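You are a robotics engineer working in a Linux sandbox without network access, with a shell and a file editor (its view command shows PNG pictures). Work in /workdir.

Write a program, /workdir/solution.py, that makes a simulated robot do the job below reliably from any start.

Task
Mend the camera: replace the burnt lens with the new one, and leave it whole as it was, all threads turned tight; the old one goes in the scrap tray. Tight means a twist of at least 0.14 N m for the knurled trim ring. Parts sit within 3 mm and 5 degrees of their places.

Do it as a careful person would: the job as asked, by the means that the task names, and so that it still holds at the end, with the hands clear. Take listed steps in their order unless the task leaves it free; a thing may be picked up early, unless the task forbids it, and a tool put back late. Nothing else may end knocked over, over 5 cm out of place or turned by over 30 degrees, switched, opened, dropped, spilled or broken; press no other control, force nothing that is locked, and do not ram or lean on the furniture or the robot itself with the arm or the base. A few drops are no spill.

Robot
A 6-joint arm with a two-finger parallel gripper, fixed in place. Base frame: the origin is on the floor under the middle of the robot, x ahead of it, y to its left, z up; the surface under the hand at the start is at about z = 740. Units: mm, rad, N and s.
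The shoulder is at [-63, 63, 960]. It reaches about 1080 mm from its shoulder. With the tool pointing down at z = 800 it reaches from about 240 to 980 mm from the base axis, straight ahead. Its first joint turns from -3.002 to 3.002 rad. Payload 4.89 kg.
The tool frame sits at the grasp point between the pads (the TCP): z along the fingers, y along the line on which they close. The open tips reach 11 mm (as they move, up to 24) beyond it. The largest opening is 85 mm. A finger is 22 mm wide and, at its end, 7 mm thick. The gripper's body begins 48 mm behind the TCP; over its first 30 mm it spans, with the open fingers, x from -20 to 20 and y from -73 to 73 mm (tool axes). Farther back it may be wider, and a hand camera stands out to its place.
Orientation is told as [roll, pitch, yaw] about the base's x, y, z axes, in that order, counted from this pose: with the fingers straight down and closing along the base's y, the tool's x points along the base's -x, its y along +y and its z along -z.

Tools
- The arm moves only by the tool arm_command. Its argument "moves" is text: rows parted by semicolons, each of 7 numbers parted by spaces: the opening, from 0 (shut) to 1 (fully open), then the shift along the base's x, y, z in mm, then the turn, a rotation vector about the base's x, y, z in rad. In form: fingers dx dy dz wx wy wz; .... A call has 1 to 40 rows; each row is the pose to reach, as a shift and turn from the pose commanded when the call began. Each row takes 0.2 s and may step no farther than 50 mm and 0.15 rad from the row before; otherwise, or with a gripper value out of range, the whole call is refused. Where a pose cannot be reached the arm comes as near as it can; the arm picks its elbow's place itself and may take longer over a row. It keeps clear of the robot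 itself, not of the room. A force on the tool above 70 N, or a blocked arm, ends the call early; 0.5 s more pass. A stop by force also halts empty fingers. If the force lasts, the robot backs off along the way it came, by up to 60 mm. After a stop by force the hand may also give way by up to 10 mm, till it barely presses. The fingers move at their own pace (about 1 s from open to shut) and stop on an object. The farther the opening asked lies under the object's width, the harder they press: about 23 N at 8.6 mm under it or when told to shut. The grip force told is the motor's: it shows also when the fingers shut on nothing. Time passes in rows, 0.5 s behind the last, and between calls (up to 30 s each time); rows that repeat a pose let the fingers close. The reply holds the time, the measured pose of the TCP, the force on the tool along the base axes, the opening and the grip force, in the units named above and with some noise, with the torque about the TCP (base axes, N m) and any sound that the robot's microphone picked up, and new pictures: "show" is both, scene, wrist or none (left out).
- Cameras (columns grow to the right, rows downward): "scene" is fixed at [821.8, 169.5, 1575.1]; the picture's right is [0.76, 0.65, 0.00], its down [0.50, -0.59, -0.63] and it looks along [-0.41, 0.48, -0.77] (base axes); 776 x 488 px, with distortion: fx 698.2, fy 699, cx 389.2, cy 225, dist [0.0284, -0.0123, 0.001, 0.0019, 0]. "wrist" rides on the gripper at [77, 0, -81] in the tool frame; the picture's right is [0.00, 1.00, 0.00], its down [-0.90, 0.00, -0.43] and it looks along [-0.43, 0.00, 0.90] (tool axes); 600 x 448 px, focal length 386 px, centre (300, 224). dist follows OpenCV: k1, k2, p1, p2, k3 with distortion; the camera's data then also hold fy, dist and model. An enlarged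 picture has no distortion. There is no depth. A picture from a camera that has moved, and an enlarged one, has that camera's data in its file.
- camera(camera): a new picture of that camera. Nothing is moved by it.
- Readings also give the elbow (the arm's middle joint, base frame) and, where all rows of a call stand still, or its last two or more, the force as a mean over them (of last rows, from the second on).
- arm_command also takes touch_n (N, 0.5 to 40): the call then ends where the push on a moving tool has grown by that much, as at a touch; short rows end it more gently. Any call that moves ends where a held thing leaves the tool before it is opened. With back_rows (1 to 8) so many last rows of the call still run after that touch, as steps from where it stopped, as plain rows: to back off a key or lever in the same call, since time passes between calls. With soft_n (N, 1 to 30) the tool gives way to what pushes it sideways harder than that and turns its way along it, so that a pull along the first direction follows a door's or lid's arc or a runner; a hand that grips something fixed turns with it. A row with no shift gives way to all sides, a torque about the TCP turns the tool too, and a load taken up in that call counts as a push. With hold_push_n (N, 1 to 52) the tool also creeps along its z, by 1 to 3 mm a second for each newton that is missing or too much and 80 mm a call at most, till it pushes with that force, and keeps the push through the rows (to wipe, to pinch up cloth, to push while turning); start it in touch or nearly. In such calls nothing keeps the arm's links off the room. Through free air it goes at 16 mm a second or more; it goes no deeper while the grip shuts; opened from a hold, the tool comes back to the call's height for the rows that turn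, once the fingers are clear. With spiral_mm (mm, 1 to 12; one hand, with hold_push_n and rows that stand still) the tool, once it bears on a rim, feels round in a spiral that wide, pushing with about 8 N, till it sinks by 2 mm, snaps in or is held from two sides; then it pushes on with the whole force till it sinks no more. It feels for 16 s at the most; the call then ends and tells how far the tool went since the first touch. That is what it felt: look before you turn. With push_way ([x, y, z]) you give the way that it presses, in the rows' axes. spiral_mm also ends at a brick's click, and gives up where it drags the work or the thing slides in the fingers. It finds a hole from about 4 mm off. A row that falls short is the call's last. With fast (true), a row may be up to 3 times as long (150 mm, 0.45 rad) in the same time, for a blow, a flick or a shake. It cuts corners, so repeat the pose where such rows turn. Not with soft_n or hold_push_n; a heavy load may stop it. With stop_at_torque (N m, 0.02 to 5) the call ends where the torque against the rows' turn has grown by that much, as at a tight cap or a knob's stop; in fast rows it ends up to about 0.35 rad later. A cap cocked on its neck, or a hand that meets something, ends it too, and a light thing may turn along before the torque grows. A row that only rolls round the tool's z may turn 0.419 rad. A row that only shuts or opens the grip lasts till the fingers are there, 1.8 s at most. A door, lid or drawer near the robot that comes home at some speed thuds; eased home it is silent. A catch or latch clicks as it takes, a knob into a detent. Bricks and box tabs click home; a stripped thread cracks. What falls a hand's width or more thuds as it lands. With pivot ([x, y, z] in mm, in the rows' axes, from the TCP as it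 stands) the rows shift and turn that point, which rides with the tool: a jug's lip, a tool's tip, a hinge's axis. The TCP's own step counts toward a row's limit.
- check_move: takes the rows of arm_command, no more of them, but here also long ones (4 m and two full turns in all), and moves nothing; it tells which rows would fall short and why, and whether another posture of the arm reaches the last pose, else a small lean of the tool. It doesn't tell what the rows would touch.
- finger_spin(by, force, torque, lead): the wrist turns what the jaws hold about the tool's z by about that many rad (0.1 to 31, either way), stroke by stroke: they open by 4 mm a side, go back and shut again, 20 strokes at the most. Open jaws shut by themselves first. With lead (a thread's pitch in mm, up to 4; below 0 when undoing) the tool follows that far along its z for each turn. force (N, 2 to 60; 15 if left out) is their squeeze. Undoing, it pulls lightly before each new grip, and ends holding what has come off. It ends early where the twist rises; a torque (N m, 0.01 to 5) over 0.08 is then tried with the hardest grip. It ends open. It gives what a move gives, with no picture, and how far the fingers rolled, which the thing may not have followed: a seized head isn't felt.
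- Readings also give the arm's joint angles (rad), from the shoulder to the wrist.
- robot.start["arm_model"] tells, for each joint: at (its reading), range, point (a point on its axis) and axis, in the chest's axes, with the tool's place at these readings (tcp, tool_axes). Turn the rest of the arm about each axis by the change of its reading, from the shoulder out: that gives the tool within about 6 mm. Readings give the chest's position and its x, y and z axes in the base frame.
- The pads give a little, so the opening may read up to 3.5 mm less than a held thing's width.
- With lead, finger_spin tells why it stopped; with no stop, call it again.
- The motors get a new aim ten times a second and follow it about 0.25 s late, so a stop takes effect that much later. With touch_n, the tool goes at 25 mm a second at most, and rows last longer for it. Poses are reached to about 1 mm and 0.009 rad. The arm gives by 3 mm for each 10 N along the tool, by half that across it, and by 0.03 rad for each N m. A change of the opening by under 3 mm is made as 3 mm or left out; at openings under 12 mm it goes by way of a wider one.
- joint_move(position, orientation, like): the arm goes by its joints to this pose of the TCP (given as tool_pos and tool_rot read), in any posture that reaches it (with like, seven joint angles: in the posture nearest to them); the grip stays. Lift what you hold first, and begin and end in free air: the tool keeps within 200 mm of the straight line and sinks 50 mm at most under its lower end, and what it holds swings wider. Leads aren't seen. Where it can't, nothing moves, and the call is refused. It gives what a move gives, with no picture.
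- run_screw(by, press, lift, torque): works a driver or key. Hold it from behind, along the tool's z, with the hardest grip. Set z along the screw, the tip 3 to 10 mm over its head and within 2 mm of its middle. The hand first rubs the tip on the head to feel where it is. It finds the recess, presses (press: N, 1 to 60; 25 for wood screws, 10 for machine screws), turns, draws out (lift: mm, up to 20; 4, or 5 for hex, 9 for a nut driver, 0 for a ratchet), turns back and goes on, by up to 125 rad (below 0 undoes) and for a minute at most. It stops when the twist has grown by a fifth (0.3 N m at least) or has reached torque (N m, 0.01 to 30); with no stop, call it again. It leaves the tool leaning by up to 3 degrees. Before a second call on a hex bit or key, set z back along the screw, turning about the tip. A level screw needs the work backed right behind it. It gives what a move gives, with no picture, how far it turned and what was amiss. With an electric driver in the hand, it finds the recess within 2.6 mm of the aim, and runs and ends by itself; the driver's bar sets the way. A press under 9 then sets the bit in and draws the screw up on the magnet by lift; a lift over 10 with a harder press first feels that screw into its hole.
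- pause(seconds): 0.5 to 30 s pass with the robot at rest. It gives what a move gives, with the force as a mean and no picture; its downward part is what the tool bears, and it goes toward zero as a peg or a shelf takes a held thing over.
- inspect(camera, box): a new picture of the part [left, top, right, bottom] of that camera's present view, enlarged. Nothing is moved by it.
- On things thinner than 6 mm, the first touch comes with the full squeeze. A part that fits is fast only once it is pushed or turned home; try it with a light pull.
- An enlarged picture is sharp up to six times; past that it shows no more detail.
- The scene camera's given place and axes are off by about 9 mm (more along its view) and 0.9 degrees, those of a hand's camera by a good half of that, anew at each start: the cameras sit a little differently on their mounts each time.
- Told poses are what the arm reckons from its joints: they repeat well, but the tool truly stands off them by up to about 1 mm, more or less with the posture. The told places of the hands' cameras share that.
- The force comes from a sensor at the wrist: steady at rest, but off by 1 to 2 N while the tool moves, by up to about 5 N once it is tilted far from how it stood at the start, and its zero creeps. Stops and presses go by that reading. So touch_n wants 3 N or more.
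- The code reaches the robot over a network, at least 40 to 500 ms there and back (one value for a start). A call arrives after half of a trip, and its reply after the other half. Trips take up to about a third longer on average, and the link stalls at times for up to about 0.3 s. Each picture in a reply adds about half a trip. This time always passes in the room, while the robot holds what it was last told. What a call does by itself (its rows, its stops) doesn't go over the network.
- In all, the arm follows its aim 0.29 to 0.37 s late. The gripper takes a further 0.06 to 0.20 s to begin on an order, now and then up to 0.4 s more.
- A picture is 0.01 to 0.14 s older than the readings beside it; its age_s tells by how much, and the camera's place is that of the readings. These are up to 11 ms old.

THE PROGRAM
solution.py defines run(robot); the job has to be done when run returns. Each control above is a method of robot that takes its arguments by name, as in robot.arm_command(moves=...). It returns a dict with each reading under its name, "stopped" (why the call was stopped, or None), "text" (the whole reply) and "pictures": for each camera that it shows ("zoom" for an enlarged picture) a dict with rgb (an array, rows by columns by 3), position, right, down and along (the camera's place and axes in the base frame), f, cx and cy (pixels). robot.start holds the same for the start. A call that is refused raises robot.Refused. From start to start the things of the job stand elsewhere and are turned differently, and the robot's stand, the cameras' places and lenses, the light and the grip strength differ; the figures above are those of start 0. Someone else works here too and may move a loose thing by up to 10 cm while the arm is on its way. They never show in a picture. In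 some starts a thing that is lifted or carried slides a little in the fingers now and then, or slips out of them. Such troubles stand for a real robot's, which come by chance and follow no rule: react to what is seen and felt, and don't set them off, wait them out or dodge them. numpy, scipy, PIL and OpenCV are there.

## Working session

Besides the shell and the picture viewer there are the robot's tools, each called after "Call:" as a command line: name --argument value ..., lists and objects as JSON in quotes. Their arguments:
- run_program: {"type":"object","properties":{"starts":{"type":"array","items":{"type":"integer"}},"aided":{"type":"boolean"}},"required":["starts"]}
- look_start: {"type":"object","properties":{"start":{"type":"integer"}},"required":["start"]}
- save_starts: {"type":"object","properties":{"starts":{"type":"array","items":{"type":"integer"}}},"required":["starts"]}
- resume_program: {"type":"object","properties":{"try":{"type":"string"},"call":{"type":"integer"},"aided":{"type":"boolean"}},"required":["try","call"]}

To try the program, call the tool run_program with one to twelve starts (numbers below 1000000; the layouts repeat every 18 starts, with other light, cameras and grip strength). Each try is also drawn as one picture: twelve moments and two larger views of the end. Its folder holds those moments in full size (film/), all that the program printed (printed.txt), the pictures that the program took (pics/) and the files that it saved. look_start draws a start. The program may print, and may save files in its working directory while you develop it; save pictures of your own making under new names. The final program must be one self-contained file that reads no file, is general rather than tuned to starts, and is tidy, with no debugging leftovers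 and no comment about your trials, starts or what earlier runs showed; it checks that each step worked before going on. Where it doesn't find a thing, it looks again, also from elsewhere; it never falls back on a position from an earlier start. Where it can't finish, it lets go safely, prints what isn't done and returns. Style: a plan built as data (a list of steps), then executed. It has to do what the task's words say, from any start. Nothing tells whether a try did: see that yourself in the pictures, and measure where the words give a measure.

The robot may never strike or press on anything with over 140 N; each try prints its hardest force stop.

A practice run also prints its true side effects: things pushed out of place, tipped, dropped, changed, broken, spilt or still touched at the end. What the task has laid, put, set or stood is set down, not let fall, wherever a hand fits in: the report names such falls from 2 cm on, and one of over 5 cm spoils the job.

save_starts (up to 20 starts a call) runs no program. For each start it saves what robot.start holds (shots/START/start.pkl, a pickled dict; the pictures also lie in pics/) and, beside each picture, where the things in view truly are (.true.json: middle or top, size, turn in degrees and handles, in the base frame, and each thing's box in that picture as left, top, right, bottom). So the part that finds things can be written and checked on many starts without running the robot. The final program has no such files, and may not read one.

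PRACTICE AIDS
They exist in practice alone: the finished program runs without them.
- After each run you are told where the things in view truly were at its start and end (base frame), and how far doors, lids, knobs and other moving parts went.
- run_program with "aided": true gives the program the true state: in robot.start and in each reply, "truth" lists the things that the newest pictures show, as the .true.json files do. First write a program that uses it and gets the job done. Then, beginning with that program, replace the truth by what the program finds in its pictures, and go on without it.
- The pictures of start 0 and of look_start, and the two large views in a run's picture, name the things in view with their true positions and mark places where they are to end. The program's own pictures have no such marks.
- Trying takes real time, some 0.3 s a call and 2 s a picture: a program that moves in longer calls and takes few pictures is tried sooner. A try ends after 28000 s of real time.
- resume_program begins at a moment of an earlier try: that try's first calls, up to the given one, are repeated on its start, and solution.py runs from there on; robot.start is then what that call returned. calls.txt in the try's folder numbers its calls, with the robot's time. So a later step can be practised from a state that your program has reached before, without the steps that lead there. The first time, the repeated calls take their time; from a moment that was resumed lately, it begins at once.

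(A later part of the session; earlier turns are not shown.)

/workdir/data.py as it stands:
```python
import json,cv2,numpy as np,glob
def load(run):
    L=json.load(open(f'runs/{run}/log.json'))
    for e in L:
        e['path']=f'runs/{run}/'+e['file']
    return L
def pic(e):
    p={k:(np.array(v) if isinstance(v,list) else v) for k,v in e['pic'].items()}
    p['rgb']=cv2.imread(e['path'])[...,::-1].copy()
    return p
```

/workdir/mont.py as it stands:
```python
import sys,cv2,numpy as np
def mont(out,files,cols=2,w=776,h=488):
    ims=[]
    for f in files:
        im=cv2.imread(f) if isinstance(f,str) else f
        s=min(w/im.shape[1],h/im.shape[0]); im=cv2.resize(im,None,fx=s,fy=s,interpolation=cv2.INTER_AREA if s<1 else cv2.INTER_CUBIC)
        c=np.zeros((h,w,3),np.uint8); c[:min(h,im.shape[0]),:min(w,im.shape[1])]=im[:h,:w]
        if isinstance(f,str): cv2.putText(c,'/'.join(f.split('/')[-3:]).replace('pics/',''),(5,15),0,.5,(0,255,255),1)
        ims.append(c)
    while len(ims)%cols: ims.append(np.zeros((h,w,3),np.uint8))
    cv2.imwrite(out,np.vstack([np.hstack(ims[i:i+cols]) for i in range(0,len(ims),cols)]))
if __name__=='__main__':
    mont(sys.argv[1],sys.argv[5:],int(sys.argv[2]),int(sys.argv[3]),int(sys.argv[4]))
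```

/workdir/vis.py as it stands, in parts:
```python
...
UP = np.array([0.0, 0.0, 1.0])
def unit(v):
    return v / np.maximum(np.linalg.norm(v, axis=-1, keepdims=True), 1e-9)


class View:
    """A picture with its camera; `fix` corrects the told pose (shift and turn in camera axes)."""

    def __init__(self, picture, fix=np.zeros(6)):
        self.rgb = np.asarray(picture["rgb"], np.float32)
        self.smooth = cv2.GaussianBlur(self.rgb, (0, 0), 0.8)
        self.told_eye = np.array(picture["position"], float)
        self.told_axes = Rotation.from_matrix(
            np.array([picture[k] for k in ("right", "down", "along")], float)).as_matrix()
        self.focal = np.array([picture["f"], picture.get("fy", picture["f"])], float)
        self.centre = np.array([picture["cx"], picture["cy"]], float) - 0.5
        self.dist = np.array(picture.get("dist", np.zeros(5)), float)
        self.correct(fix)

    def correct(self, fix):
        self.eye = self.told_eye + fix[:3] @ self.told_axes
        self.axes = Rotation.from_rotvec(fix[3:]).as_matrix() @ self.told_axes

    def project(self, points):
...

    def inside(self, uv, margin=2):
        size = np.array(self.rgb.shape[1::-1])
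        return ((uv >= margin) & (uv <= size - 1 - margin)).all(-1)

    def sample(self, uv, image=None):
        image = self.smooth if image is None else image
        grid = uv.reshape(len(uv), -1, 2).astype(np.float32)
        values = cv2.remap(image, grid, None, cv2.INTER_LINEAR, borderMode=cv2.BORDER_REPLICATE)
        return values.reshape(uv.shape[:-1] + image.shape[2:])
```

View /workdir/pics/m.png

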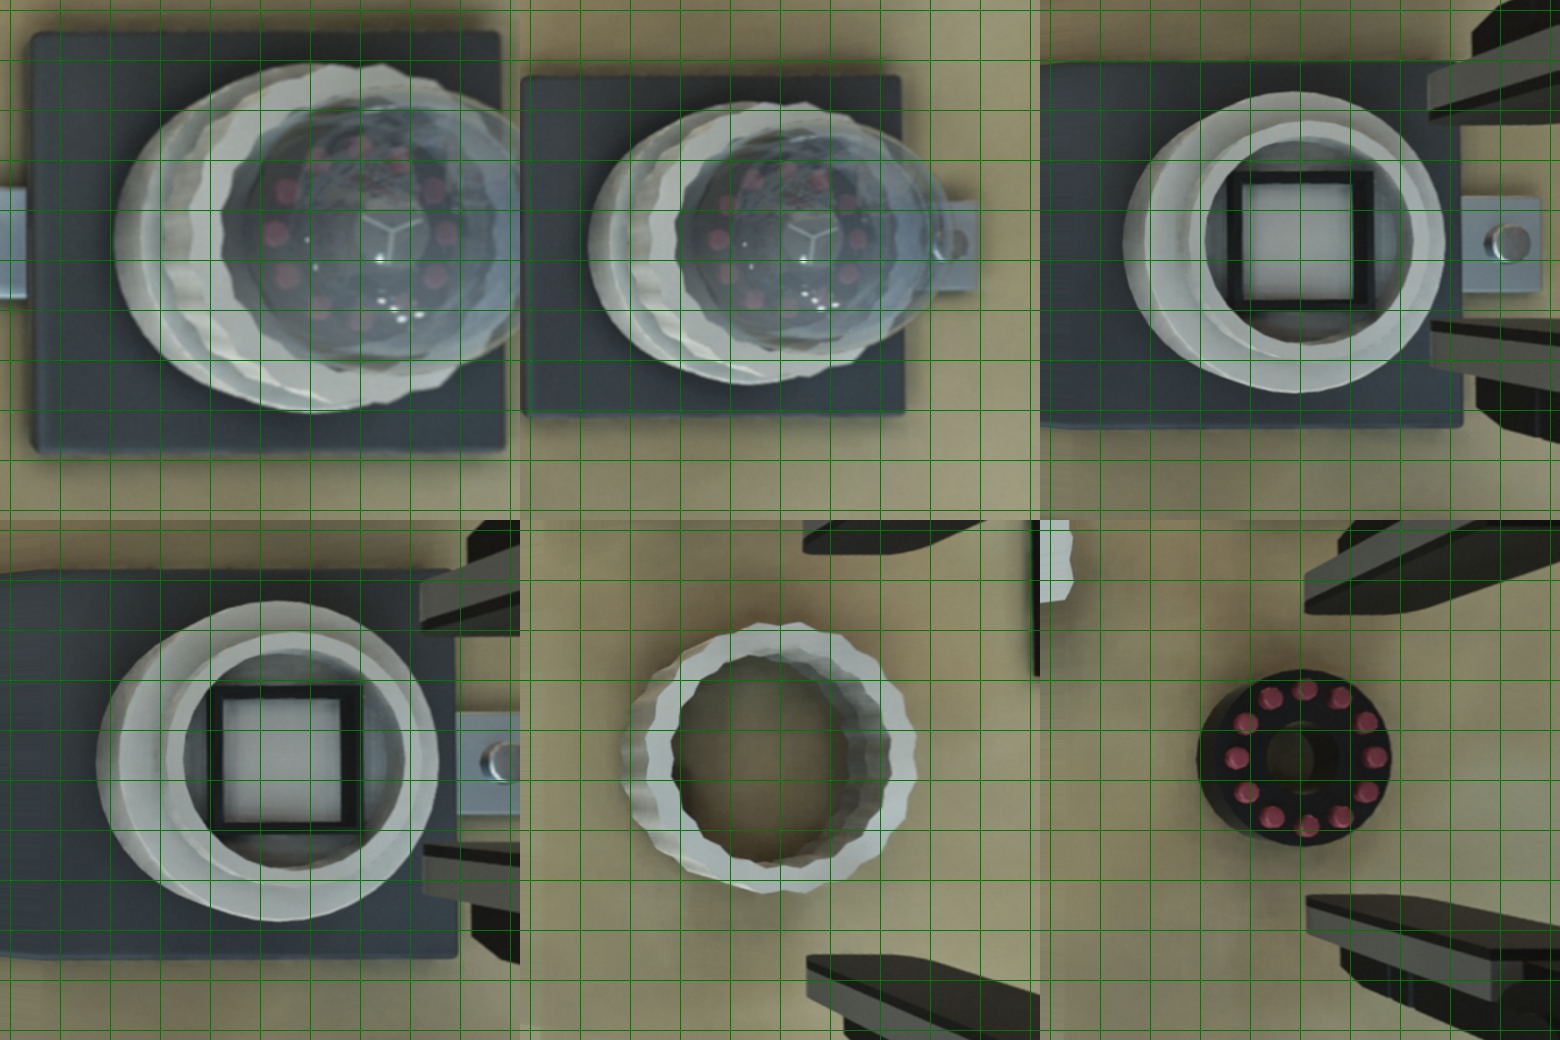

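```bash
cd /workdir; cat >> vis.py <<'E'


class Pose:
    """Place of a part: the middle of its underside, and its turn."""

    def __init__(self, position, turn=None):
        self.position = np.array(position, float)
        self.turn = np.eye(3) if turn is None else np.array(turn, float)

    @staticmethod
    def upright(position, yaw=0.0):
        return Pose(position, Rotation.from_euler("z", yaw).as_matrix())

    def apply(self, points):
        return points @ self.turn.T + self.position

    def local(self, points):
        return (points - self.position) @ self.turn

    def nudged(self, step):
        return Pose(self.position + step[:3], Rotation.from_rotvec(step[3:]).as_matrix() @ self.turn)

    @property
    def yaw(self):
        return float(np.arctan2(self.turn[1, 0] - self.turn[0, 1], self.turn[0, 0] + self.turn[1, 1]))

    @property
    def tilt(self):
        return float(np.arccos(np.clip(self.turn[2, 2], -1, 1)))


# An outline is an array with a row for each edge point:
# place (3), direction of the edge (3), direction away from the face (3),
# shade (+1 face lighter than what lies beyond, -1 darker, 0 unknown), visible (0 or 1).

def edge(points, along, outward, shade, visible=True):
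    count = len(points)
    columns = [np.broadcast_to(v, (count, 3)) for v in (points, along, outward)]
    columns += [np.broadcast_to(v, count)[:, None] for v in (shade, visible)]
    return np.hstack(columns).astype(float)


def bevelled(rows, eye, radius):
    """Moves sharp-edge points to where the line of sight grazes an edge rounded by `radius`."""
    points, along, outward = rows[:, :3], rows[:, 3:6], rows[:, 6:9]
    graze = unit(np.cross(along, points - eye))
    graze *= np.sign((graze * outward).sum(1))[:, None]
    rows[:, :3] += radius * (graze - outward)
    rows[:, 6:9] = graze
    return rows


def spokes(count):
    angle = (np.arange(count) + 0.5) * 2 * np.pi / count
    radial = np.stack([np.cos(angle), np.sin(angle), 0 * angle], 1)
    return radial, np.cross(UP, radial)


def wall_outline(eye, foot, along, normal, low, high, shade, bevel=0.0):
    """Silhouette of an upright wall: its foot where it faces the eye, its top elsewhere."""
    facing = ((eye - foot) * normal).sum(1) > 0
    points = foot + np.where(facing, low, high)[:, None] * UP
    rows = edge(points, along, normal + np.where(facing, -1, 1)[:, None] * UP, shade)
    return bevelled(rows, eye, bevel)


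def flanks(eye, radius, low, high, shade, count=5):
    """The two straight silhouette lines of an upright cylinder."""
    spread = np.arccos(min(1.0, radius / max(np.hypot(*eye[:2]), 1e-6)))
    angle = np.arctan2(eye[1], eye[0]) + np.repeat([-spread, spread], count)
    radial = np.stack([np.cos(angle), np.sin(angle), 0 * angle], 1)
    height = np.tile(np.linspace(low, high, count + 2)[1:-1], 2)
    return edge(radius * radial + height[:, None] * UP, UP, radial, shade, spread > 0.3)


def drum(eye, radius, low, high, shade, count=64, bevel=0.0):
    radial, along = spokes(count)
    return np.vstack([wall_outline(eye, radius * radial, along, radial, low, high, shade, bevel),
                      flanks(eye, radius, low, high, shade)])


def rim(radius, height, shade, count=64, inward=False):
    radial, along = spokes(count)
    return edge(radius * radial + height * UP, along, -radial if inward else radial, shade)


def rectangle(half_x, half_y, count):
    """Points round a rectangle, with the direction of each side and its normal."""
    steps = np.tile(np.linspace(-0.85, 0.85, count), 4)[:, None]
    normal = np.repeat([[1.0, 0, 0], [0, 1, 0], [-1, 0, 0], [0, -1, 0]], count, 0)
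    along = np.cross(UP, normal)
    return (normal + steps * along) * [half_x, half_y, 0], along, normal


def shaded_by(rows, eye, radius, low, high):
    """Hides the points that an upright cylinder covers."""
    points = rows[:, :3]
    for height in np.linspace(low, high, 8):
        share = (height - points[:, 2]) / (eye[2] - points[:, 2] + 1e-9)
        crossing = points + share[:, None] * (eye - points)
        rows[(share > 0) & (np.hypot(crossing[:, 0], crossing[:, 1]) < radius), 10] = 0
    return rows


D = dict(px=48., py=43., ph=8., pb=1., br=34., bh=25., bb=0.5, nr=25., ni=21.5, nh=32., so=15., si=12., sh=29.5, sl=26.)


def base_outline(eye, closed=True):
    plate = wall_outline(eye, *rectangle(D['px'], D['py'], 20), 0, D['ph'], -1, D['pb'])
    shaded_by(plate, eye, D['br'] + 1.5, D['ph'], D['bh'])
    radial, along = spokes(96)
    body = wall_outline(eye, D['br'] * radial, along, radial, D['ph'], D['bh'], 1, D['bb'])
    rows = np.vstack([plate, body])
    if closed:
        shaded_by(rows, eye, 31, 27, 41)
        return shaded_by(rows, eye, 24.5, 41, 66)
    shaded_by(rows, eye, 26.5, 25, 32)
    neck = rim(D['ni'], D['nh'], 1, inward=True)
    foot, along, normal = rectangle(D['so'], D['so'], 10)
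    frame = wall_outline(eye, foot, along, normal, D['sl'], D['sh'], -1)
    foot, along, normal = rectangle(D['si'], D['si'], 10)
    pocket = wall_outline(eye, foot, along, -normal, D['sl'], D['sh']-D.get('ch',1), -1)
    for r in (frame, pocket):
        share = (D['nh'] - r[:, 2]) / (eye[2] - r[:, 2])
        r[np.hypot(*(r[:, :3] + share[:, None] * (eye - r[:, :3]))[:, :2].T) > D['ni'] - 1, 10] = 0
    return np.vstack([rows, neck, frame, pocket])


class Trace:
    """An outline laid over one view, with the picture's edges found across it."""

    def __init__(self, view, outline, pose):
        self.view = view
        rows = outline(pose.local(view.eye))
        world = pose.apply(rows[:, :3])
        uv = view.project(world)
        along = unit(view.project(pose.apply(rows[:, :3] + 0.1 * rows[:, 3:6])) - uv)
        normal = along[:, ::-1] * [1, -1]
        away = view.project(pose.apply(rows[:, :3] + 0.1 * rows[:, 6:9])) - uv
        normal *= np.sign((normal * away).sum(1))[:, None]
        self.keep = keep = (rows[:, 10] > 0) & view.inside(uv) & ~view.hidden(uv, world)
        self.points, self.shade = rows[keep, :3], rows[keep, 9]
        self.uv, self.along, self.normal = uv[keep], along[keep], normal[keep]
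        self.scale = view.focal[0] / np.linalg.norm(pose.position - view.eye)

    def contrast(self, inner, outer):
        """Edge strength from the colours just inside and outside; rows are edge points."""
        step = (inner - outer) / ((inner + outer).mean(-1, keepdims=True) / 2 + 25)
        shade = self.shade.reshape(-1, *[1] * (step.ndim - 2))
        return np.where(shade == 0, np.sqrt((step ** 2).mean(-1)), shade * step.mean(-1))

    def seek(self, reach):
        """Finds the strongest edge within `reach` mm of each point."""
        span = int(max(3, np.ceil(reach * self.scale)))
        offsets = np.arange(-span - 2, span + 3.0)
        line = self.uv[:, None] + offsets[None, :, None] * self.normal[:, None]
        colours = sum(self.view.sample(line + side * self.along[:, None]) for side in (-1.5, 0, 1.5)) / 3
        strength = self.contrast(colours[:, :-2], colours[:, 2:])
        slope = strength * (colours[:, :-2] + colours[:, 2:] + 50).mean(-1)
        peak = (slope[:, 1:-1] >= slope[:, :-2]) & (slope[:, 1:-1] >= slope[:, 2:])
        merit = np.sqrt(np.maximum(strength[:, 1:-1], 0)) * peak * np.exp(-0.6 * (offsets[2:-2] / span) ** 2)
        best, row = merit.argmax(1) + 1, np.arange(len(line))
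        before, top, after = (slope[row, best + k] for k in (-1, 0, 1))
        shift = np.clip(0.5 * (after - before) / np.maximum(2 * top - before - after, 1e-6), -1, 1)
        self.found = self.uv + (offsets[best + 1] + shift)[:, None] * self.normal
        self.weight = np.clip(strength[row, best] / 0.06, 0, 1) * (merit.max(1) > 0)

    def misses(self, pose):
        """Distance in mm from each outline point to its edge."""
        return ((self.view.project(pose.apply(self.points)) - self.found) * self.normal).sum(1) / self.scale

    def best_shift(self, reach):
        """The shift of the whole outline, in pixels, that puts it on the strongest edges."""
        span = reach * self.scale
        pace = max(1.0, span / 25)
        steps = np.arange(-span, span + 1, pace)
        shifts = np.stack(np.meshgrid(steps, steps), -1).reshape(-1, 2)
        image = cv2.GaussianBlur(self.view.rgb, (0, 0), max(0.8, 0.6 * pace))
        gap = max(1.2, pace) * self.normal
        inner, outer = (self.view.sample((self.uv + s * gap)[:, None] + shifts, image) for s in (-1, 1))
        score = np.tanh(self.contrast(inner, outer) / 0.2).mean(0)
        return shifts[score.argmax()], float(score.max())


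def solve(residuals, count, softness, rounds=6):
    """Robust Gauss-Newton; `residuals` gives (misses, their weights, prior terms)."""
    x = np.zeros(count)
    for _ in range(rounds):
        misses, weights, priors = residuals(x)
        weights = np.concatenate([weights / np.sqrt(1 + (misses / softness) ** 2), np.ones(len(priors))])
        value = np.concatenate([misses, priors])
        slopes = []
        for step in np.eye(count) * 1e-4:
            moved = residuals(x + step)
            slopes.append((np.concatenate([moved[0], moved[2]]) - value) / 1e-4)
        x -= np.linalg.lstsq(np.array(slopes).T * weights[:, None], value * weights, rcond=None)[0]
    return x
E
python3 - <<'E'
s=open('/workdir/vis.py').read()
s=s.replace('''    def sample(self''','''    def hidden(self, uv, points):
        return np.zeros(len(uv), bool)

    def sample(self''')
open('/workdir/vis.py','w').write(s)
E
cat > dims.py <<'E'
from vis import *
import vis
from data import *
from mont import mont
from functools import partial
def draw(v,outline,pose,reach=.6):
    t=Trace(v,outline,pose);t.seek(reach)
    im=cv2.resize(v.rgb.astype(np.uint8)[...,::-1],None,fx=1,fy=1).copy()
    for p,m,w in zip(t.uv,t.misses(pose),t.weight):
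        cv2.circle(im,tuple(int(round(q*16)) for q in p),20,(0,255,0) if abs(m)<.2 and w>.5 else (0,0,255),-1,cv2.LINE_AA,4)
    return im
if __name__=='__main__':
    S=[]
    for run in ('007_start1','007_start14'):
        A=load(run);c=A[2]['truth']['clear dome']['centre']
        vs=[(View(pic(e)),partial(base_outline,closed=e['tag']=='cal')) for e in A if e['tag'] in('cal','socket')]
        S.append(dict(vs=vs,pose=Pose([c[0],c[1],740]),fix=np.zeros(6)))
    for it,reach in enumerate((None,3,2,1.5,1,1,.6,.6)):
        names=[] if it<2 else ['px','py','ph','br','bh','ni','so','si']+(['pb','bb'] if it>4 else [])
        T=[]
        for s in S:
            ts=[]
            for v,o in s['vs']:
                t=Trace(v,o,s['pose'])
                if reach is None:
                    sh,sc=t.best_shift(12);t.found=t.uv+sh;t.weight=np.ones(len(t.uv));print(sh,sc)
                else: t.seek(reach)
                ts.append(t)
            T.append(ts)
        D0=dict(D);eyes=[[s['pose'].local(v.eye) for v,o in s['vs']] for s in S]
        def res(x,keep=False):
            for i,n in enumerate(names): D[n]=D0[n]+x[9*len(S)+i]
            m=[];w=[];pr=[]
            for k,(s,ts) in enumerate(zip(S,T)):
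                y=x[9*k:9*k+9];fix=s['fix']+y[:6]*[1,1,1,.01,.01,.01];pose=s['pose'].nudged(np.array([y[6],y[7],0,0,0,y[8]*.01]))
                for t,(v,o),e in zip(ts,s['vs'],eyes[k]):
                    v.correct(fix);t.points=o(e)[t.keep,:3];m.append(t.misses(pose));w.append(t.weight)
                pr+=list(fix*[.05,.05,.05,20,20,20])
                if keep: s['fix']=fix;s['pose']=pose
            return np.concatenate(m),np.concatenate(w),np.array(pr+list(x[9*len(S):]*.05))
        x=solve(res,9*len(S)+len(names),(reach or 5)*.2,4);m,w,_=res(x,True)
        print(it,np.median(np.abs(m)).round(3),{n:round(float(D[n]),2) for n in names})
    for s in S: print(s['fix'].round(4),s['pose'].position.round(2),s['pose'].yaw)
    mont('pics/m.png',[draw(*s['vs'][i],s['pose']) for s in S for i in (1,4,6)],3,520,388)
E
python3 dims.py
```

```text
[ 25.41200295 -14.71221223] 0.4212826667793249
[ 24.00669533 -14.67075826] 0.37997804933586443
[ 22.68934832 -13.34667548] 0.41871605529903405
[ 25.3496257  -14.67609909] 0.4970630417944931
[ 22.5893756 -14.6166548] 0.3350965246621457
[ 25.40216513 -16.04347271] 0.5310607145203812
[ 35.62321602 -10.47741648] 0.42401927045956966
[ 5.33003954 18.65513837] 0.3149790058617303
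[14.7772566  17.46403052] 0.3774786508237387
[ 6.64092207 18.59458179] 0.3078357936165195
[16.02108091 14.68599084] 0.4349589864824918
[ 8.00234775 12.00352162] 0.39659847276409593
[ 8.04358733 16.08717465] 0.4864576411573022
[16.78966656  6.29612496] 0.37890225228794105
0 0.706 {}
1 0.568 {}
2 0.226 {'px': 50.4, 'py': 44.62, 'ph': 8.27, 'br': 34.22, 'bh': 24.94, 'ni': 22.59, 'so': 15.51, 'si': 12.93}
3 0.124 {'px': 50.13, 'py': 44.46, 'ph': 8.13, 'br': 33.54, 'bh': 25.65, 'ni': 22.31, 'so': 15.28, 'si': 12.76}
4 0.087 {'px': 50.18, 'py': 44.95, 'ph': 7.94, 'br': 33.49, 'bh': 25.8, 'ni': 22.32, 'so': 15.28, 'si': 12.77}
5 0.074 {'px': 50.27, 'py': 45.16, 'ph': 10.29, 'br': 33.17, 'bh': 23.76, 'ni': 22.14, 'so': 15.16, 'si': 12.67, 'pb': 5.32, 'bb': -2.44}
6 0.071 {'px': 50.29, 'py': 45.18, 'ph': 10.5, 'br': 33.14, 'bh': 23.58, 'ni': 22.13, 'so': 15.13, 'si': 12.66, 'pb': 5.78, 'bb': -2.73}
7 0.071 {'px': 50.3, 'py': 45.19, 'ph': 10.56, 'br': 33.13, 'bh': 23.53, 'ni': 22.12, 'so': 15.12, 'si': 12.66, 'pb': 5.9, 'bb': -2.81}
[-5.8401e+00  3.0010e+00  7.8335e+00  2.6000e-03  1.0000e-02  4.3000e-03] [510.14 660.13 740.  ] -0.00010408743091745014
[-6.18750e+00 -2.98030e+00 -1.11452e+01  5.90000e-03 -8.60000e-03
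 -1.81000e-02] [560.02 759.52 740.  ] -0.010288526458377646
```

View /workdir/pics/m.png

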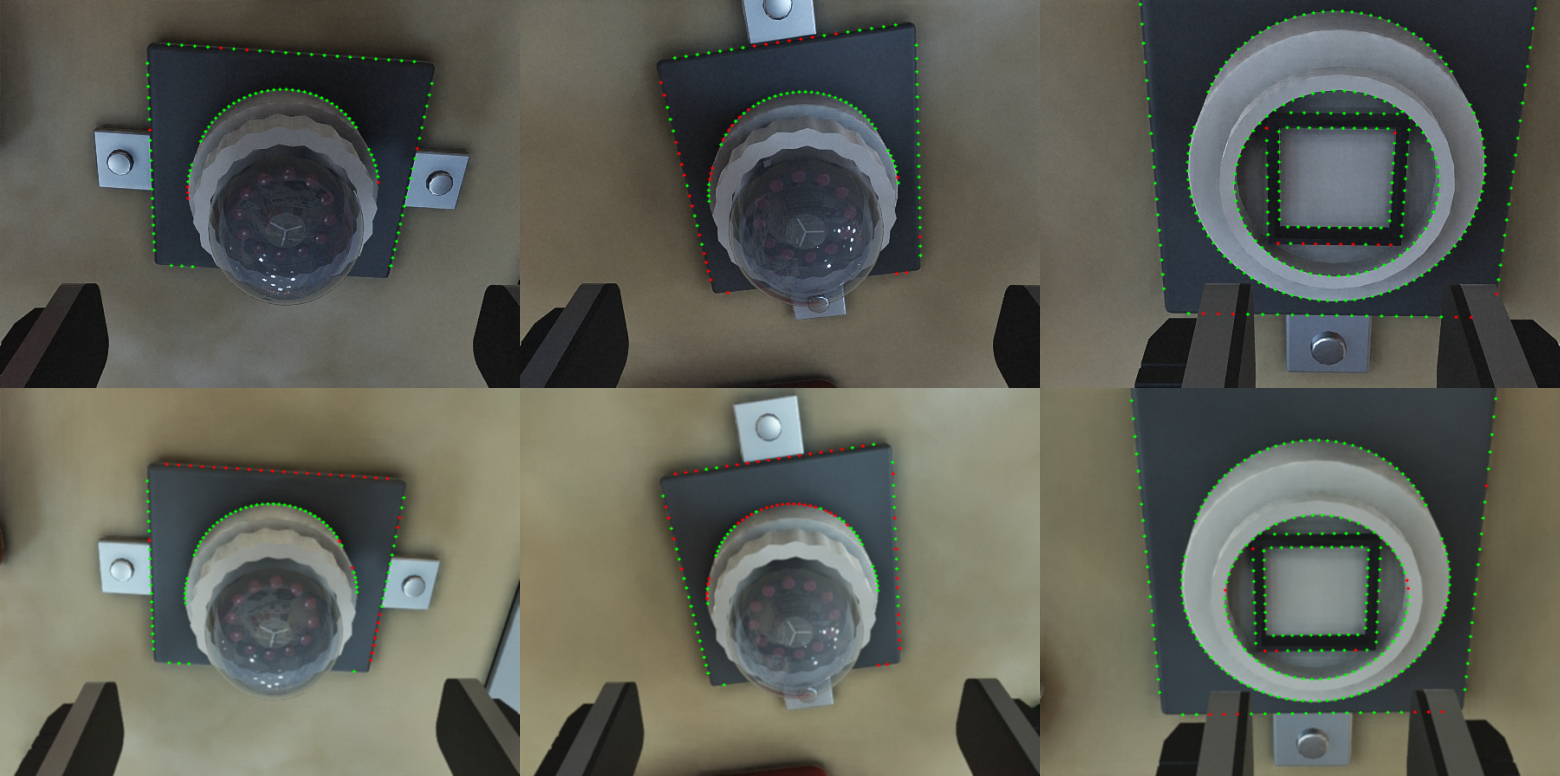

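```bash
cd /workdir; python3 - <<'E'
s=open('dims.py').read()
s=s.replace("['px','py','ph','br','bh','ni','so','si']+(['pb','bb'] if it>4 else [])","['ph','bh','ni','so','si','nh','sh','ch','pb']")
s=s.replace("print(sh,sc)","")
s=s.replace("    mont('pics/m.png'","    import pickle;pickle.dump([(s['fix'],s['pose'].position) for s in S],open('fix.pkl','wb'))\n    mont('pics/m.png'")
open('dims.py','w').write(s)
s=open('vis.py').read()
s=s.replace("px=48., py=43., ph=8., pb=1., br=34., bh=25., bb=0.5, nr=25., ni=21.5, nh=32., so=15., si=12.,","px=50., py=45., ph=8., pb=1.5, br=33., bh=25., bb=0., nr=25., ni=22., nh=32., so=15., si=12.5, ch=1.,")
open('vis.py','w').write(s)
E
python3 dims.py
python3 - <<'E'
from data import *
from mont import mont
A=load('007_start1');B=load('007_start14')
mont('pics/m.png',[A[i]['path'] for i in (40,43,44,49,51,52,57,59,60)]+[B[i]['path'] for i in (42,59,67)],3,520,388)
E
```

```text
0 0.742 {}
1 0.163 {}
2 0.09 {'ph': 8.22, 'bh': 25.22, 'ni': 21.96, 'so': 15.01, 'si': 12.54, 'nh': 31.76, 'sh': 29.69, 'ch': 1.43, 'pb': 3.39}
3 0.082 {'ph': 8.14, 'bh': 25.02, 'ni': 21.96, 'so': 15.03, 'si': 12.52, 'nh': 31.6, 'sh': 29.45, 'ch': 1.41, 'pb': 3.57}
4 0.078 {'ph': 8.14, 'bh': 25.06, 'ni': 21.96, 'so': 15.02, 'si': 12.54, 'nh': 31.65, 'sh': 29.52, 'ch': 1.37, 'pb': 3.49}
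5 0.078 {'ph': 8.16, 'bh': 25.08, 'ni': 21.96, 'so': 15.01, 'si': 12.54, 'nh': 31.67, 'sh': 29.54, 'ch': 1.37, 'pb': 3.48}
6 0.075 {'ph': 8.21, 'bh': 25.21, 'ni': 21.96, 'so': 15.0, 'si': 12.57, 'nh': 31.78, 'sh': 29.69, 'ch': 1.34, 'pb': 3.35}
7 0.074 {'ph': 8.25, 'bh': 25.25, 'ni': 21.96, 'so': 15.0, 'si': 12.57, 'nh': 31.82, 'sh': 29.75, 'ch': 1.35, 'pb': 3.32}
[-6.0894e+00  3.5028e+00  8.9989e+00 -8.0000e-04  8.2000e-03  8.2000e-03] [510.1  660.15 740.  ] 0.004258549450215659
[-6.4292e+00 -1.9389e+00 -9.8796e+00  3.0000e-04 -9.8000e-03 -1.6200e-02] [560.04 759.5  740.  ] -0.008108928325209534
```

View /workdir/pics/m.png

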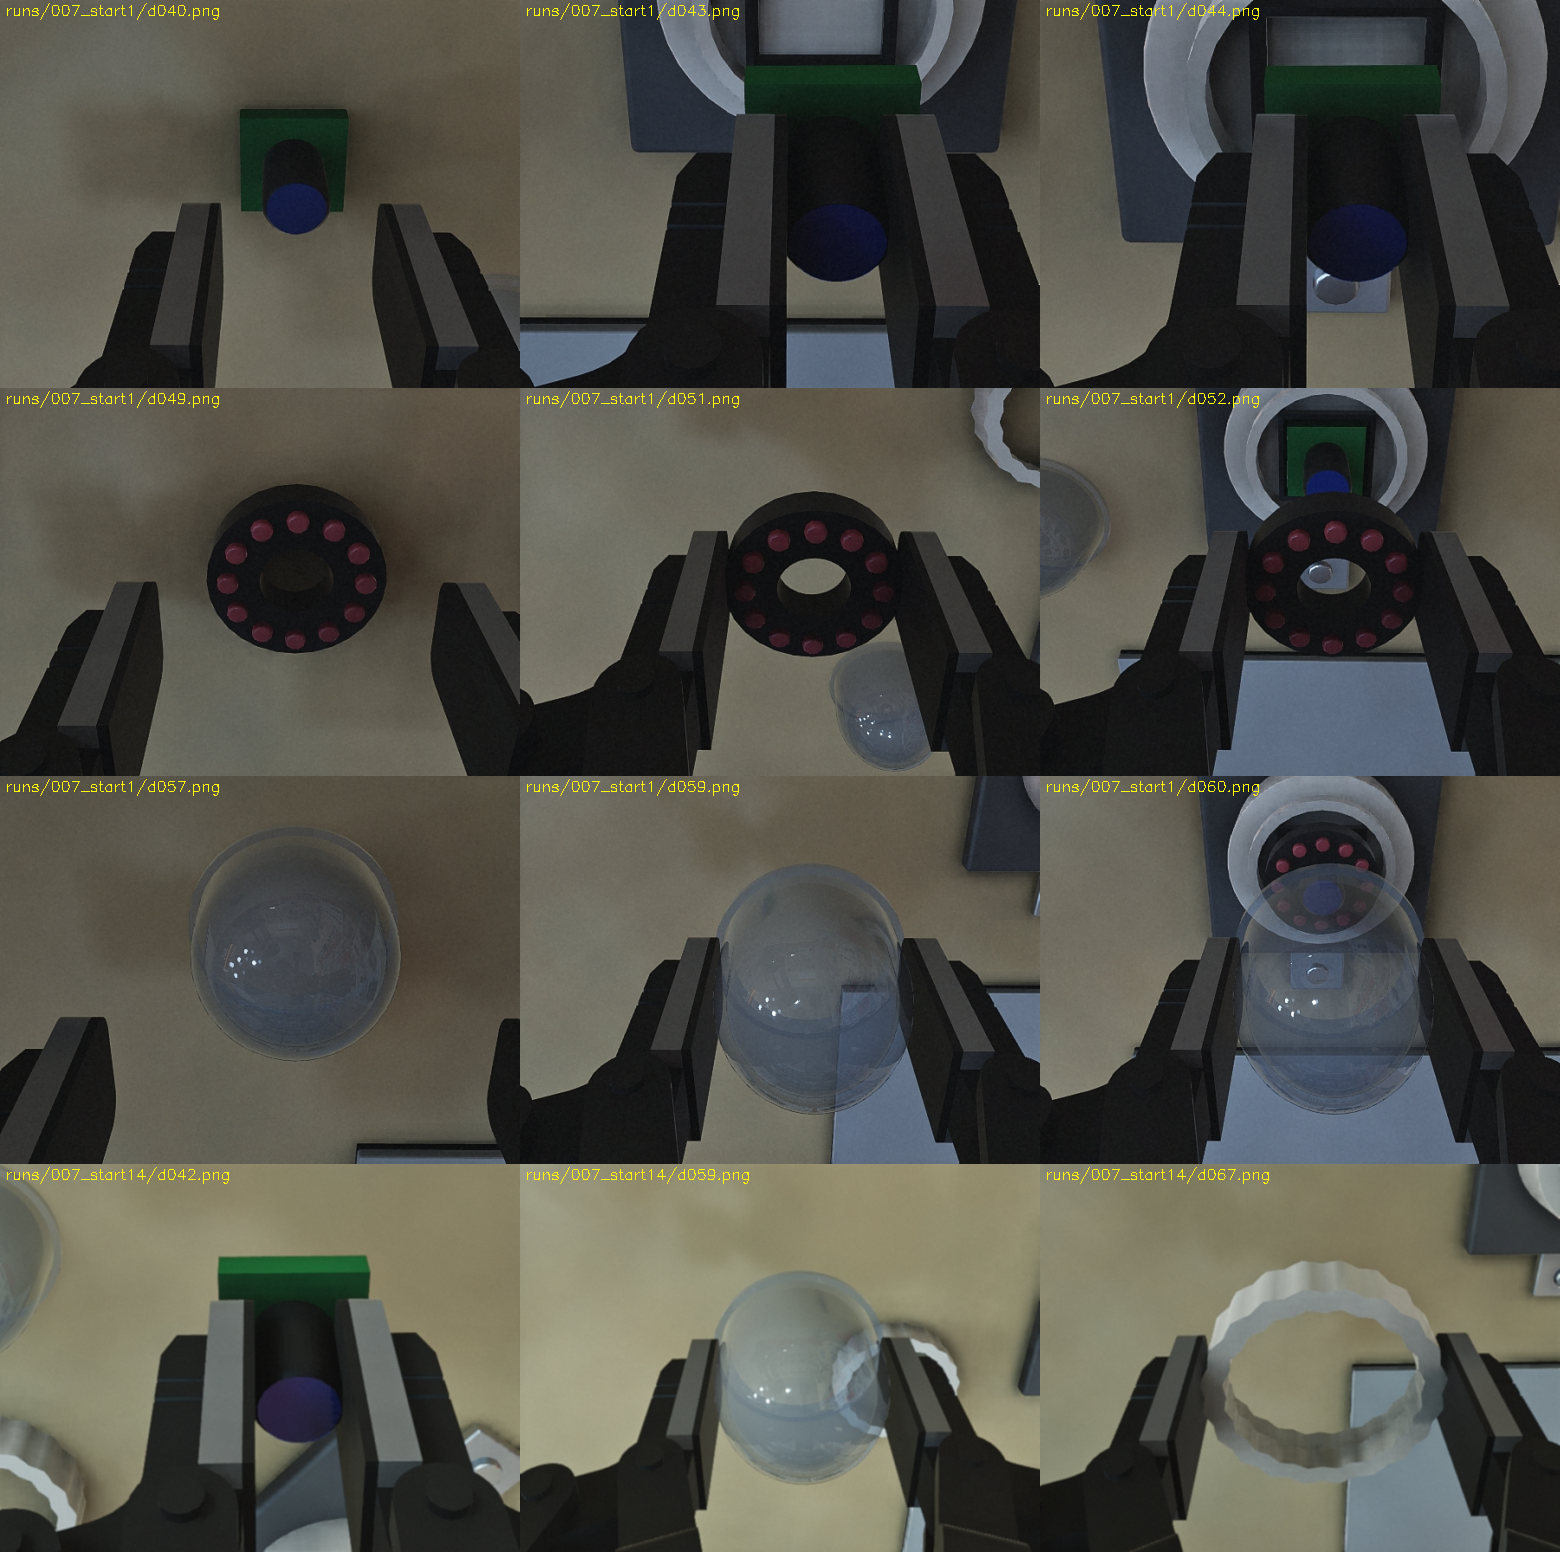

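```bash
cd /workdir; python3 - <<'E'
s=open('vis.py').read()
s=s.replace('''    def hidden(self, uv, points):
        return np.zeros(len(uv), bool)
''','''    def cover(self, corners):
        """Marks the picture of a convex body as hiding what is behind it."""
        hull = cv2.convexHull(np.clip(self.project(corners), -5000, 5000).round().astype(np.int32))
        cv2.fillConvexPoly(self.covered, hull, 1)

    def cover_fingers(self, tool, opening):
        tip, pad = tip_reach(opening), opening / 2
        for side in (-1, 1):
            for xs, ys, zs in (((-12, 12), (pad - 0.6, pad + 8), (tip - 40, tip + 1)),
                               ((-12, 12), (pad + 4, pad + 18), (tip - 52, tip - 12)),
                               ((-20, 20), (pad + 5, pad + 36), (tip - 62, tip - 36)),
                               ((-22, 22), (pad - 2, 75), (tip - 72, tip - 50))):
                self.cover(tool.apply(np.array([[x, side * y, z] for x in xs for y in ys for z in zs])))

    def shows(self, uv):
        """Whether these picture points lie in the frame and are not hidden."""
        size = np.array(self.rgb.shape[1::-1])
        cell = np.clip(uv.round().astype(int), 0, size - 1)
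        return ((uv >= 2) & (uv <= size - 3)).all(-1) & (self.covered[cell[..., 1], cell[..., 0]] == 0)
''')
a=s.index("    def inside(self");b=s.index("    def cover(self")
s=s[:a]+s[b:]
s=s.replace("view.inside(uv) & ~view.hidden(uv, world)","view.shows(uv)")
s=s.replace("        self.correct(fix)\n","        self.covered = np.zeros(self.rgb.shape[:2], np.uint8)\n        self.correct(fix)\n")
s=s.replace('''class View:''','''def tip_reach(opening):
    """How far the fingertips stand beyond the TCP at an opening."""
    return float(np.interp(opening, [14, 26, 38, 48, 59, 70, 85], [24.6, 24.1, 23.1, 21.7, 19.5, 16.3, 11.0]))


class View:''')
s=s.replace("bh=25., bb=0.,","bh=25., bb=0.,").replace("ph=8., pb=1.5","ph=8., pb=3.").replace("nh=32.","nh=31.7").replace("ch=1.,","ch=1.35,")
s=s.replace('''class Trace:''','''D.update(lb=12., lh=4., lr=7., lt=24., ld=6.4, ar=19., ah=7., ai=7.6, al=14.5, ae=2.3, at=8., df=25.5, dt=1.5, dr=23., dh=16.5,
         to=29., ta=.5, ti=23.8, tia=.4, tb=26., th=14., tn=20)


def lens_outline(eye):
    foot, along, normal = rectangle(D['lb'], D['lb'], 14)
    board = wall_outline(eye, foot, along, normal, 0, D['lh'], 0)
    shaded_by(board, eye, D['lr'] + 0.7, D['lh'], D['lt'])
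    return np.vstack([board, rim(D['ld'], D['lt'], 0, 40), flanks(eye, D['lr'], 8, 22, -1, 4)])


def lamp_outline(eye):
    radial, along = spokes(32)
    rows = [drum(eye, D['ar'], 0, D['ah'], -1), wall_outline(eye, D['ai'] * radial, along, -radial, 0, D['ah'], -1)]
    shaded = rows[1]
    share = (D['ah'] - shaded[:, 2]) / (eye[2] - shaded[:, 2])
    shaded[np.hypot(*(shaded[:, :3] + share[:, None] * (eye - shaded[:, :3]))[:, :2].T) > D['ai'] + .01, 10] = 0
    radial, along = spokes(8)
    for centre in D['al'] * spokes(12)[0]:
        rows.append(wall_outline(eye, centre + D['ae'] * radial, along, radial, D['ah'], D['at'], 1))
    return np.vstack(rows)


def dome_outline(eye):
    radial, along = spokes(96)
    flange = wall_outline(eye, D['df'] * radial, along, radial, 0, D['dt'], 0)
    flange[:, 10] = radial @ unit(eye * [1, 1, 0]) > -0.1
    centre = D['dh'] * UP
    sight = unit(eye - centre)
    share = D['dr'] / np.linalg.norm(eye - centre)
    across = unit(np.cross(sight, UP + [1e-6, 0, 0]))
    ring = radial[:, :1] * across + radial[:, 1:2] * np.cross(sight, across)
    normal = share * sight + np.sqrt(1 - share ** 2) * ring
    cap = edge(centre + D['dr'] * normal, np.cross(sight, ring), normal, 0, normal[:, 2] > 0)
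    return np.vstack([flange, cap, flanks(eye, D['dr'], 6, D['dh'], 0, 3)])


def knurled(radius, depth):
    """Points halfway along, and normals of, the facets of a knurled circle."""
    corners = spokes(2 * D['tn'])[0] * (radius + depth * (-1.0) ** np.arange(2 * D['tn']))[:, None]
    sides = np.roll(corners, -1, 0) - corners
    foot = np.vstack([corners + share * sides for share in (0.28, 0.72)])
    along = unit(np.vstack([sides, sides]))
    return foot, along, np.cross(along, UP)


def trim_outline(eye):
    foot, along, normal = knurled(D['to'], D['ta'])
    facing = unit(foot) @ unit(eye * [1, 1, 0]) - D['to'] / max(np.hypot(*eye[:2]), 1e-6)
    top = edge(foot + D['th'] * UP, along, normal, 0)
    bottom = edge(foot, along, normal, 0, facing > 0.15)
    foot, along, normal = knurled(D['ti'], D['tia'])
    return np.vstack([top, bottom, edge(foot + D['th'] * UP, along, -normal, 0)])


class Trace:''')
open('vis.py','w').write(s)
E
cat > dims2.py <<'E'
from dims import *
import pickle,sys
F=pickle.load(open('fix.pkl','rb'))
def toolpose(e): return Pose(e['tool_pos'],Rotation.from_euler('xyz',e['tool_rot']).as_matrix()@np.diag([-1.,1,-1]))
parts={'new lens':(lens_outline,90,['lh','lr','lt','ld']),'lamp ring':(lamp_outline,30,['ah','ai','al','ae','at']),'clear dome':(dome_outline,0,['df','dr','dh']),'knurled trim ring':(trim_outline,18,['to','ta','ti','tia','th'])}
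ims=[]
for name,(o,per,nm) in parts.items():
    S=[]
    for run,(fix,c) in zip(('007_start1','007_start14'),F):
        A=load(run)
        i0=[i for i,e in enumerate(A) if e['tag']=='near '+name][0]
        for i in (i0,i0+1,i0+2):
            e=A[i];v=View(pic(e),fix);v.cover_fingers(toolpose(e),e['opening']);t=e['truth'][name]
            S.append(dict(v=v,pose=Pose.upright([*t['centre'][:2],t['foot_top_z'][0]],np.radians(t['yaw'])),table=i!=i0+2))
    for it,reach in enumerate((2,1.5,1,1,.6,.5,.4)):
        if per in(30,18) and it<3:
          for s in S:
            sc=[]
            for y in np.arange(0,per,per/10):
                p=s['pose'].nudged(np.array([0,0,0,0,0,np.radians(y)]));t=Trace(s['v'],o,p);t.seek(1)
                sc.append((np.mean(t.weight/(1+(t.misses(p)/.3)**2)),y,p))
            s['pose']=max(sc)[2]
        T=[Trace(s['v'],o,s['pose']) for s in S];[t.seek(reach) for t in T]
        names=nm if it>0 else []
        D0=dict(D);eyes=[s['pose'].local(s['v'].eye) for s in S]
        def res(x,keep=False):
            for i,n in enumerate(names): D[n]=D0[n]+x[6*len(S)+i]
            m=[];w=[];pr=[]
            for k,(s,t,e) in enumerate(zip(S,T,eyes)):
                pose=s['pose'].nudged(x[6*k:6*k+6]*[1,1,1,.01,.01,.01]);t.points=o(e)[t.keep,:3];m.append(t.misses(pose));w.append(t.weight)
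                pr+=[(pose.position[2]-740)*(5 if s['table'] else 0),pose.turn[0,2]*300,pose.turn[1,2]*300,x[6*k+5]*(.01 if per else 10)]
                if keep: s['pose']=pose
            return np.concatenate(m),np.concatenate(w),np.array(pr+list(x[6*len(S):]*.05))
        x=solve(res,6*len(S)+len(names),reach*.2,4);m,w,_=res(x,True)
    print(name,np.median(np.abs(m)).round(3),{n:round(float(D[n]),2) for n in names})
    for s in S: print('  ',s['pose'].position.round(2),round(s['pose'].yaw,3),round(s['pose'].tilt,3))
    ims+=[draw(S[i]['v'],o,S[i]['pose']) for i in (0,2,5)]
mont('pics/m.png',ims,3,520,388)
E
python3 dims2.py
```

```text
new lens 0.03 {'lh': 5.4, 'lr': 6.72, 'lt': 23.63, 'ld': 6.02}
   [494.83 491.38 740.  ] -1.475 0.0
   [494.96 491.47 740.  ] -1.474 0.0
   [495.85 491.24 817.19] -1.462 0.0
   [456.14 644.25 740.  ] -0.904 0.0
   [455.79 644.74 740.  ] -0.905 0.0
   [456.46 644.87 816.29] -0.891 0.0
lamp ring 0.053 {'ah': 7.65, 'ai': 7.68, 'al': 14.49, 'ae': 2.08, 'at': 9.38}
   [420.09 510.79 739.99] 0.792 0.0
   [420.31 510.75 739.99] 0.27 0.0
   [420.93 510.21 825.83] 0.27 0.0
   [679.63 609.47 739.99] 0.255 0.0
   [680.23 609.49 740.01] 0.258 0.0
   [679.96 609.09 826.8 ] 0.261 0.0
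clear dome 0.167 {'df': 25.32, 'dr': 23.4, 'dh': 15.35}
   [549.89 550.53 740.  ] -0.0 0.0
   [549.75 549.37 740.  ] 0.0 0.0
   [550.13 550.19 820.35] -0.017 0.0
   [530.64 599.49 740.  ] -0.122 0.0
   [529.89 600.35 740.  ] -0.122 0.0
   [529.26 599.02 821.87] -0.122 0.0
knurled trim ring 0.038 {'to': 28.92, 'ta': 0.59, 'ti': 23.6, 'tia': 0.48, 'th': 13.87}
   [409.79 600.64 740.04] -3.061 0.0
   [409.61 600.78 739.97] -3.061 0.0
   [409.   600.17 828.94] -3.061 0.0
   [599.83 649.66 739.99] -3.063 0.0
   [600.11 649.17 739.99] -3.064 0.0
   [600.09 649.73 829.18] -3.069 0.0
```

View /workdir/pics/m.png

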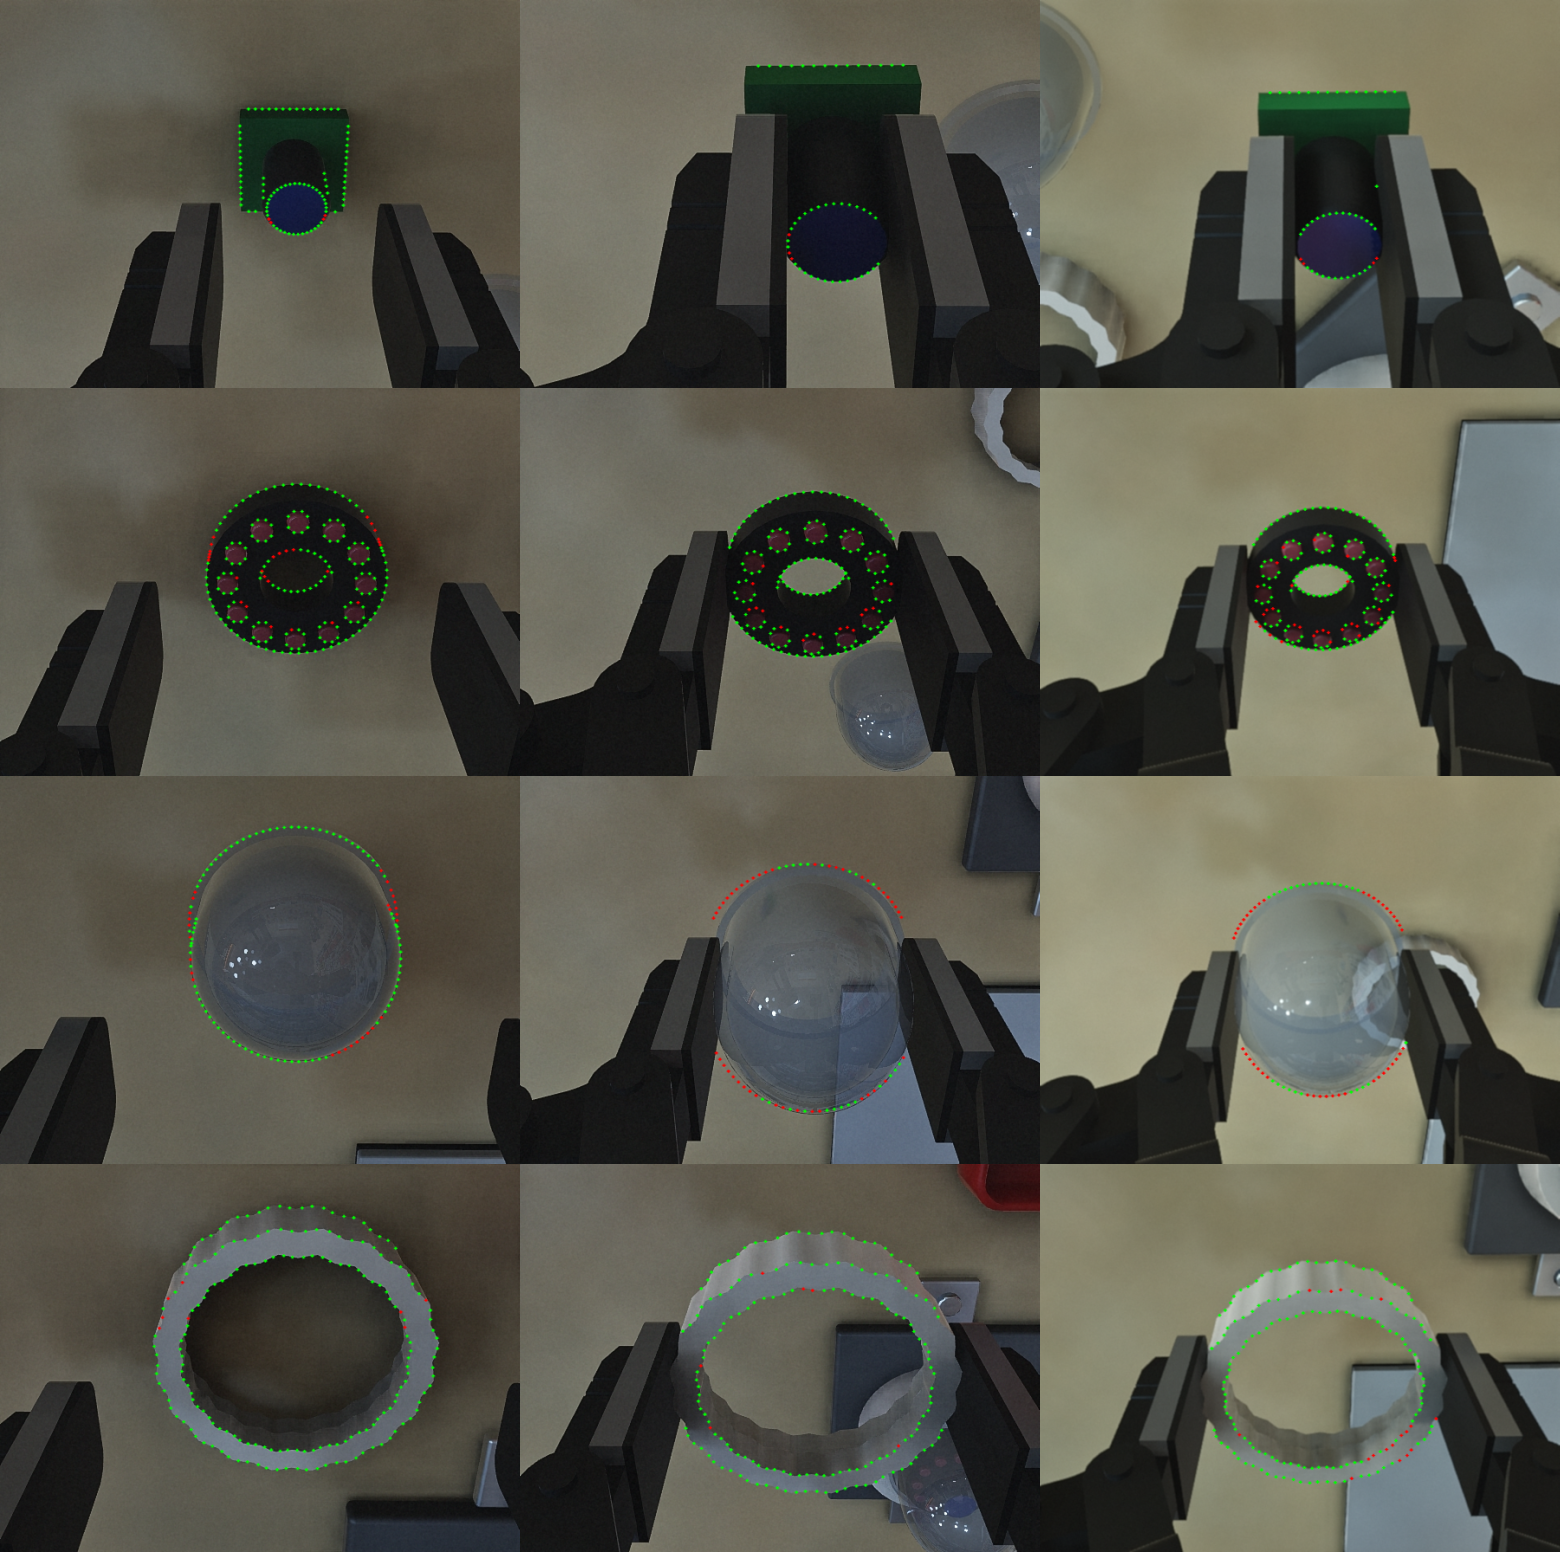

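```bash
cd /workdir; python3 - <<'E'
from data import *
from mont import mont
A=load('007_start1');B=load('007_start14')
def en(p):
    im=cv2.imread(p).astype(np.float32);h,w=im.shape[:2]
    im=im[40:420,140:500];lo,hi=np.percentile(im,[8,97])
    return np.clip((im-lo)/(hi-lo)*255,0,255).astype(np.uint8)
mont('pics/m.png',[en(A[57]['path']),en(A[59]['path']),en(B[57]['path']),en(B[59]['path'])],2,720,760)
E
```

```text
(no output)
```

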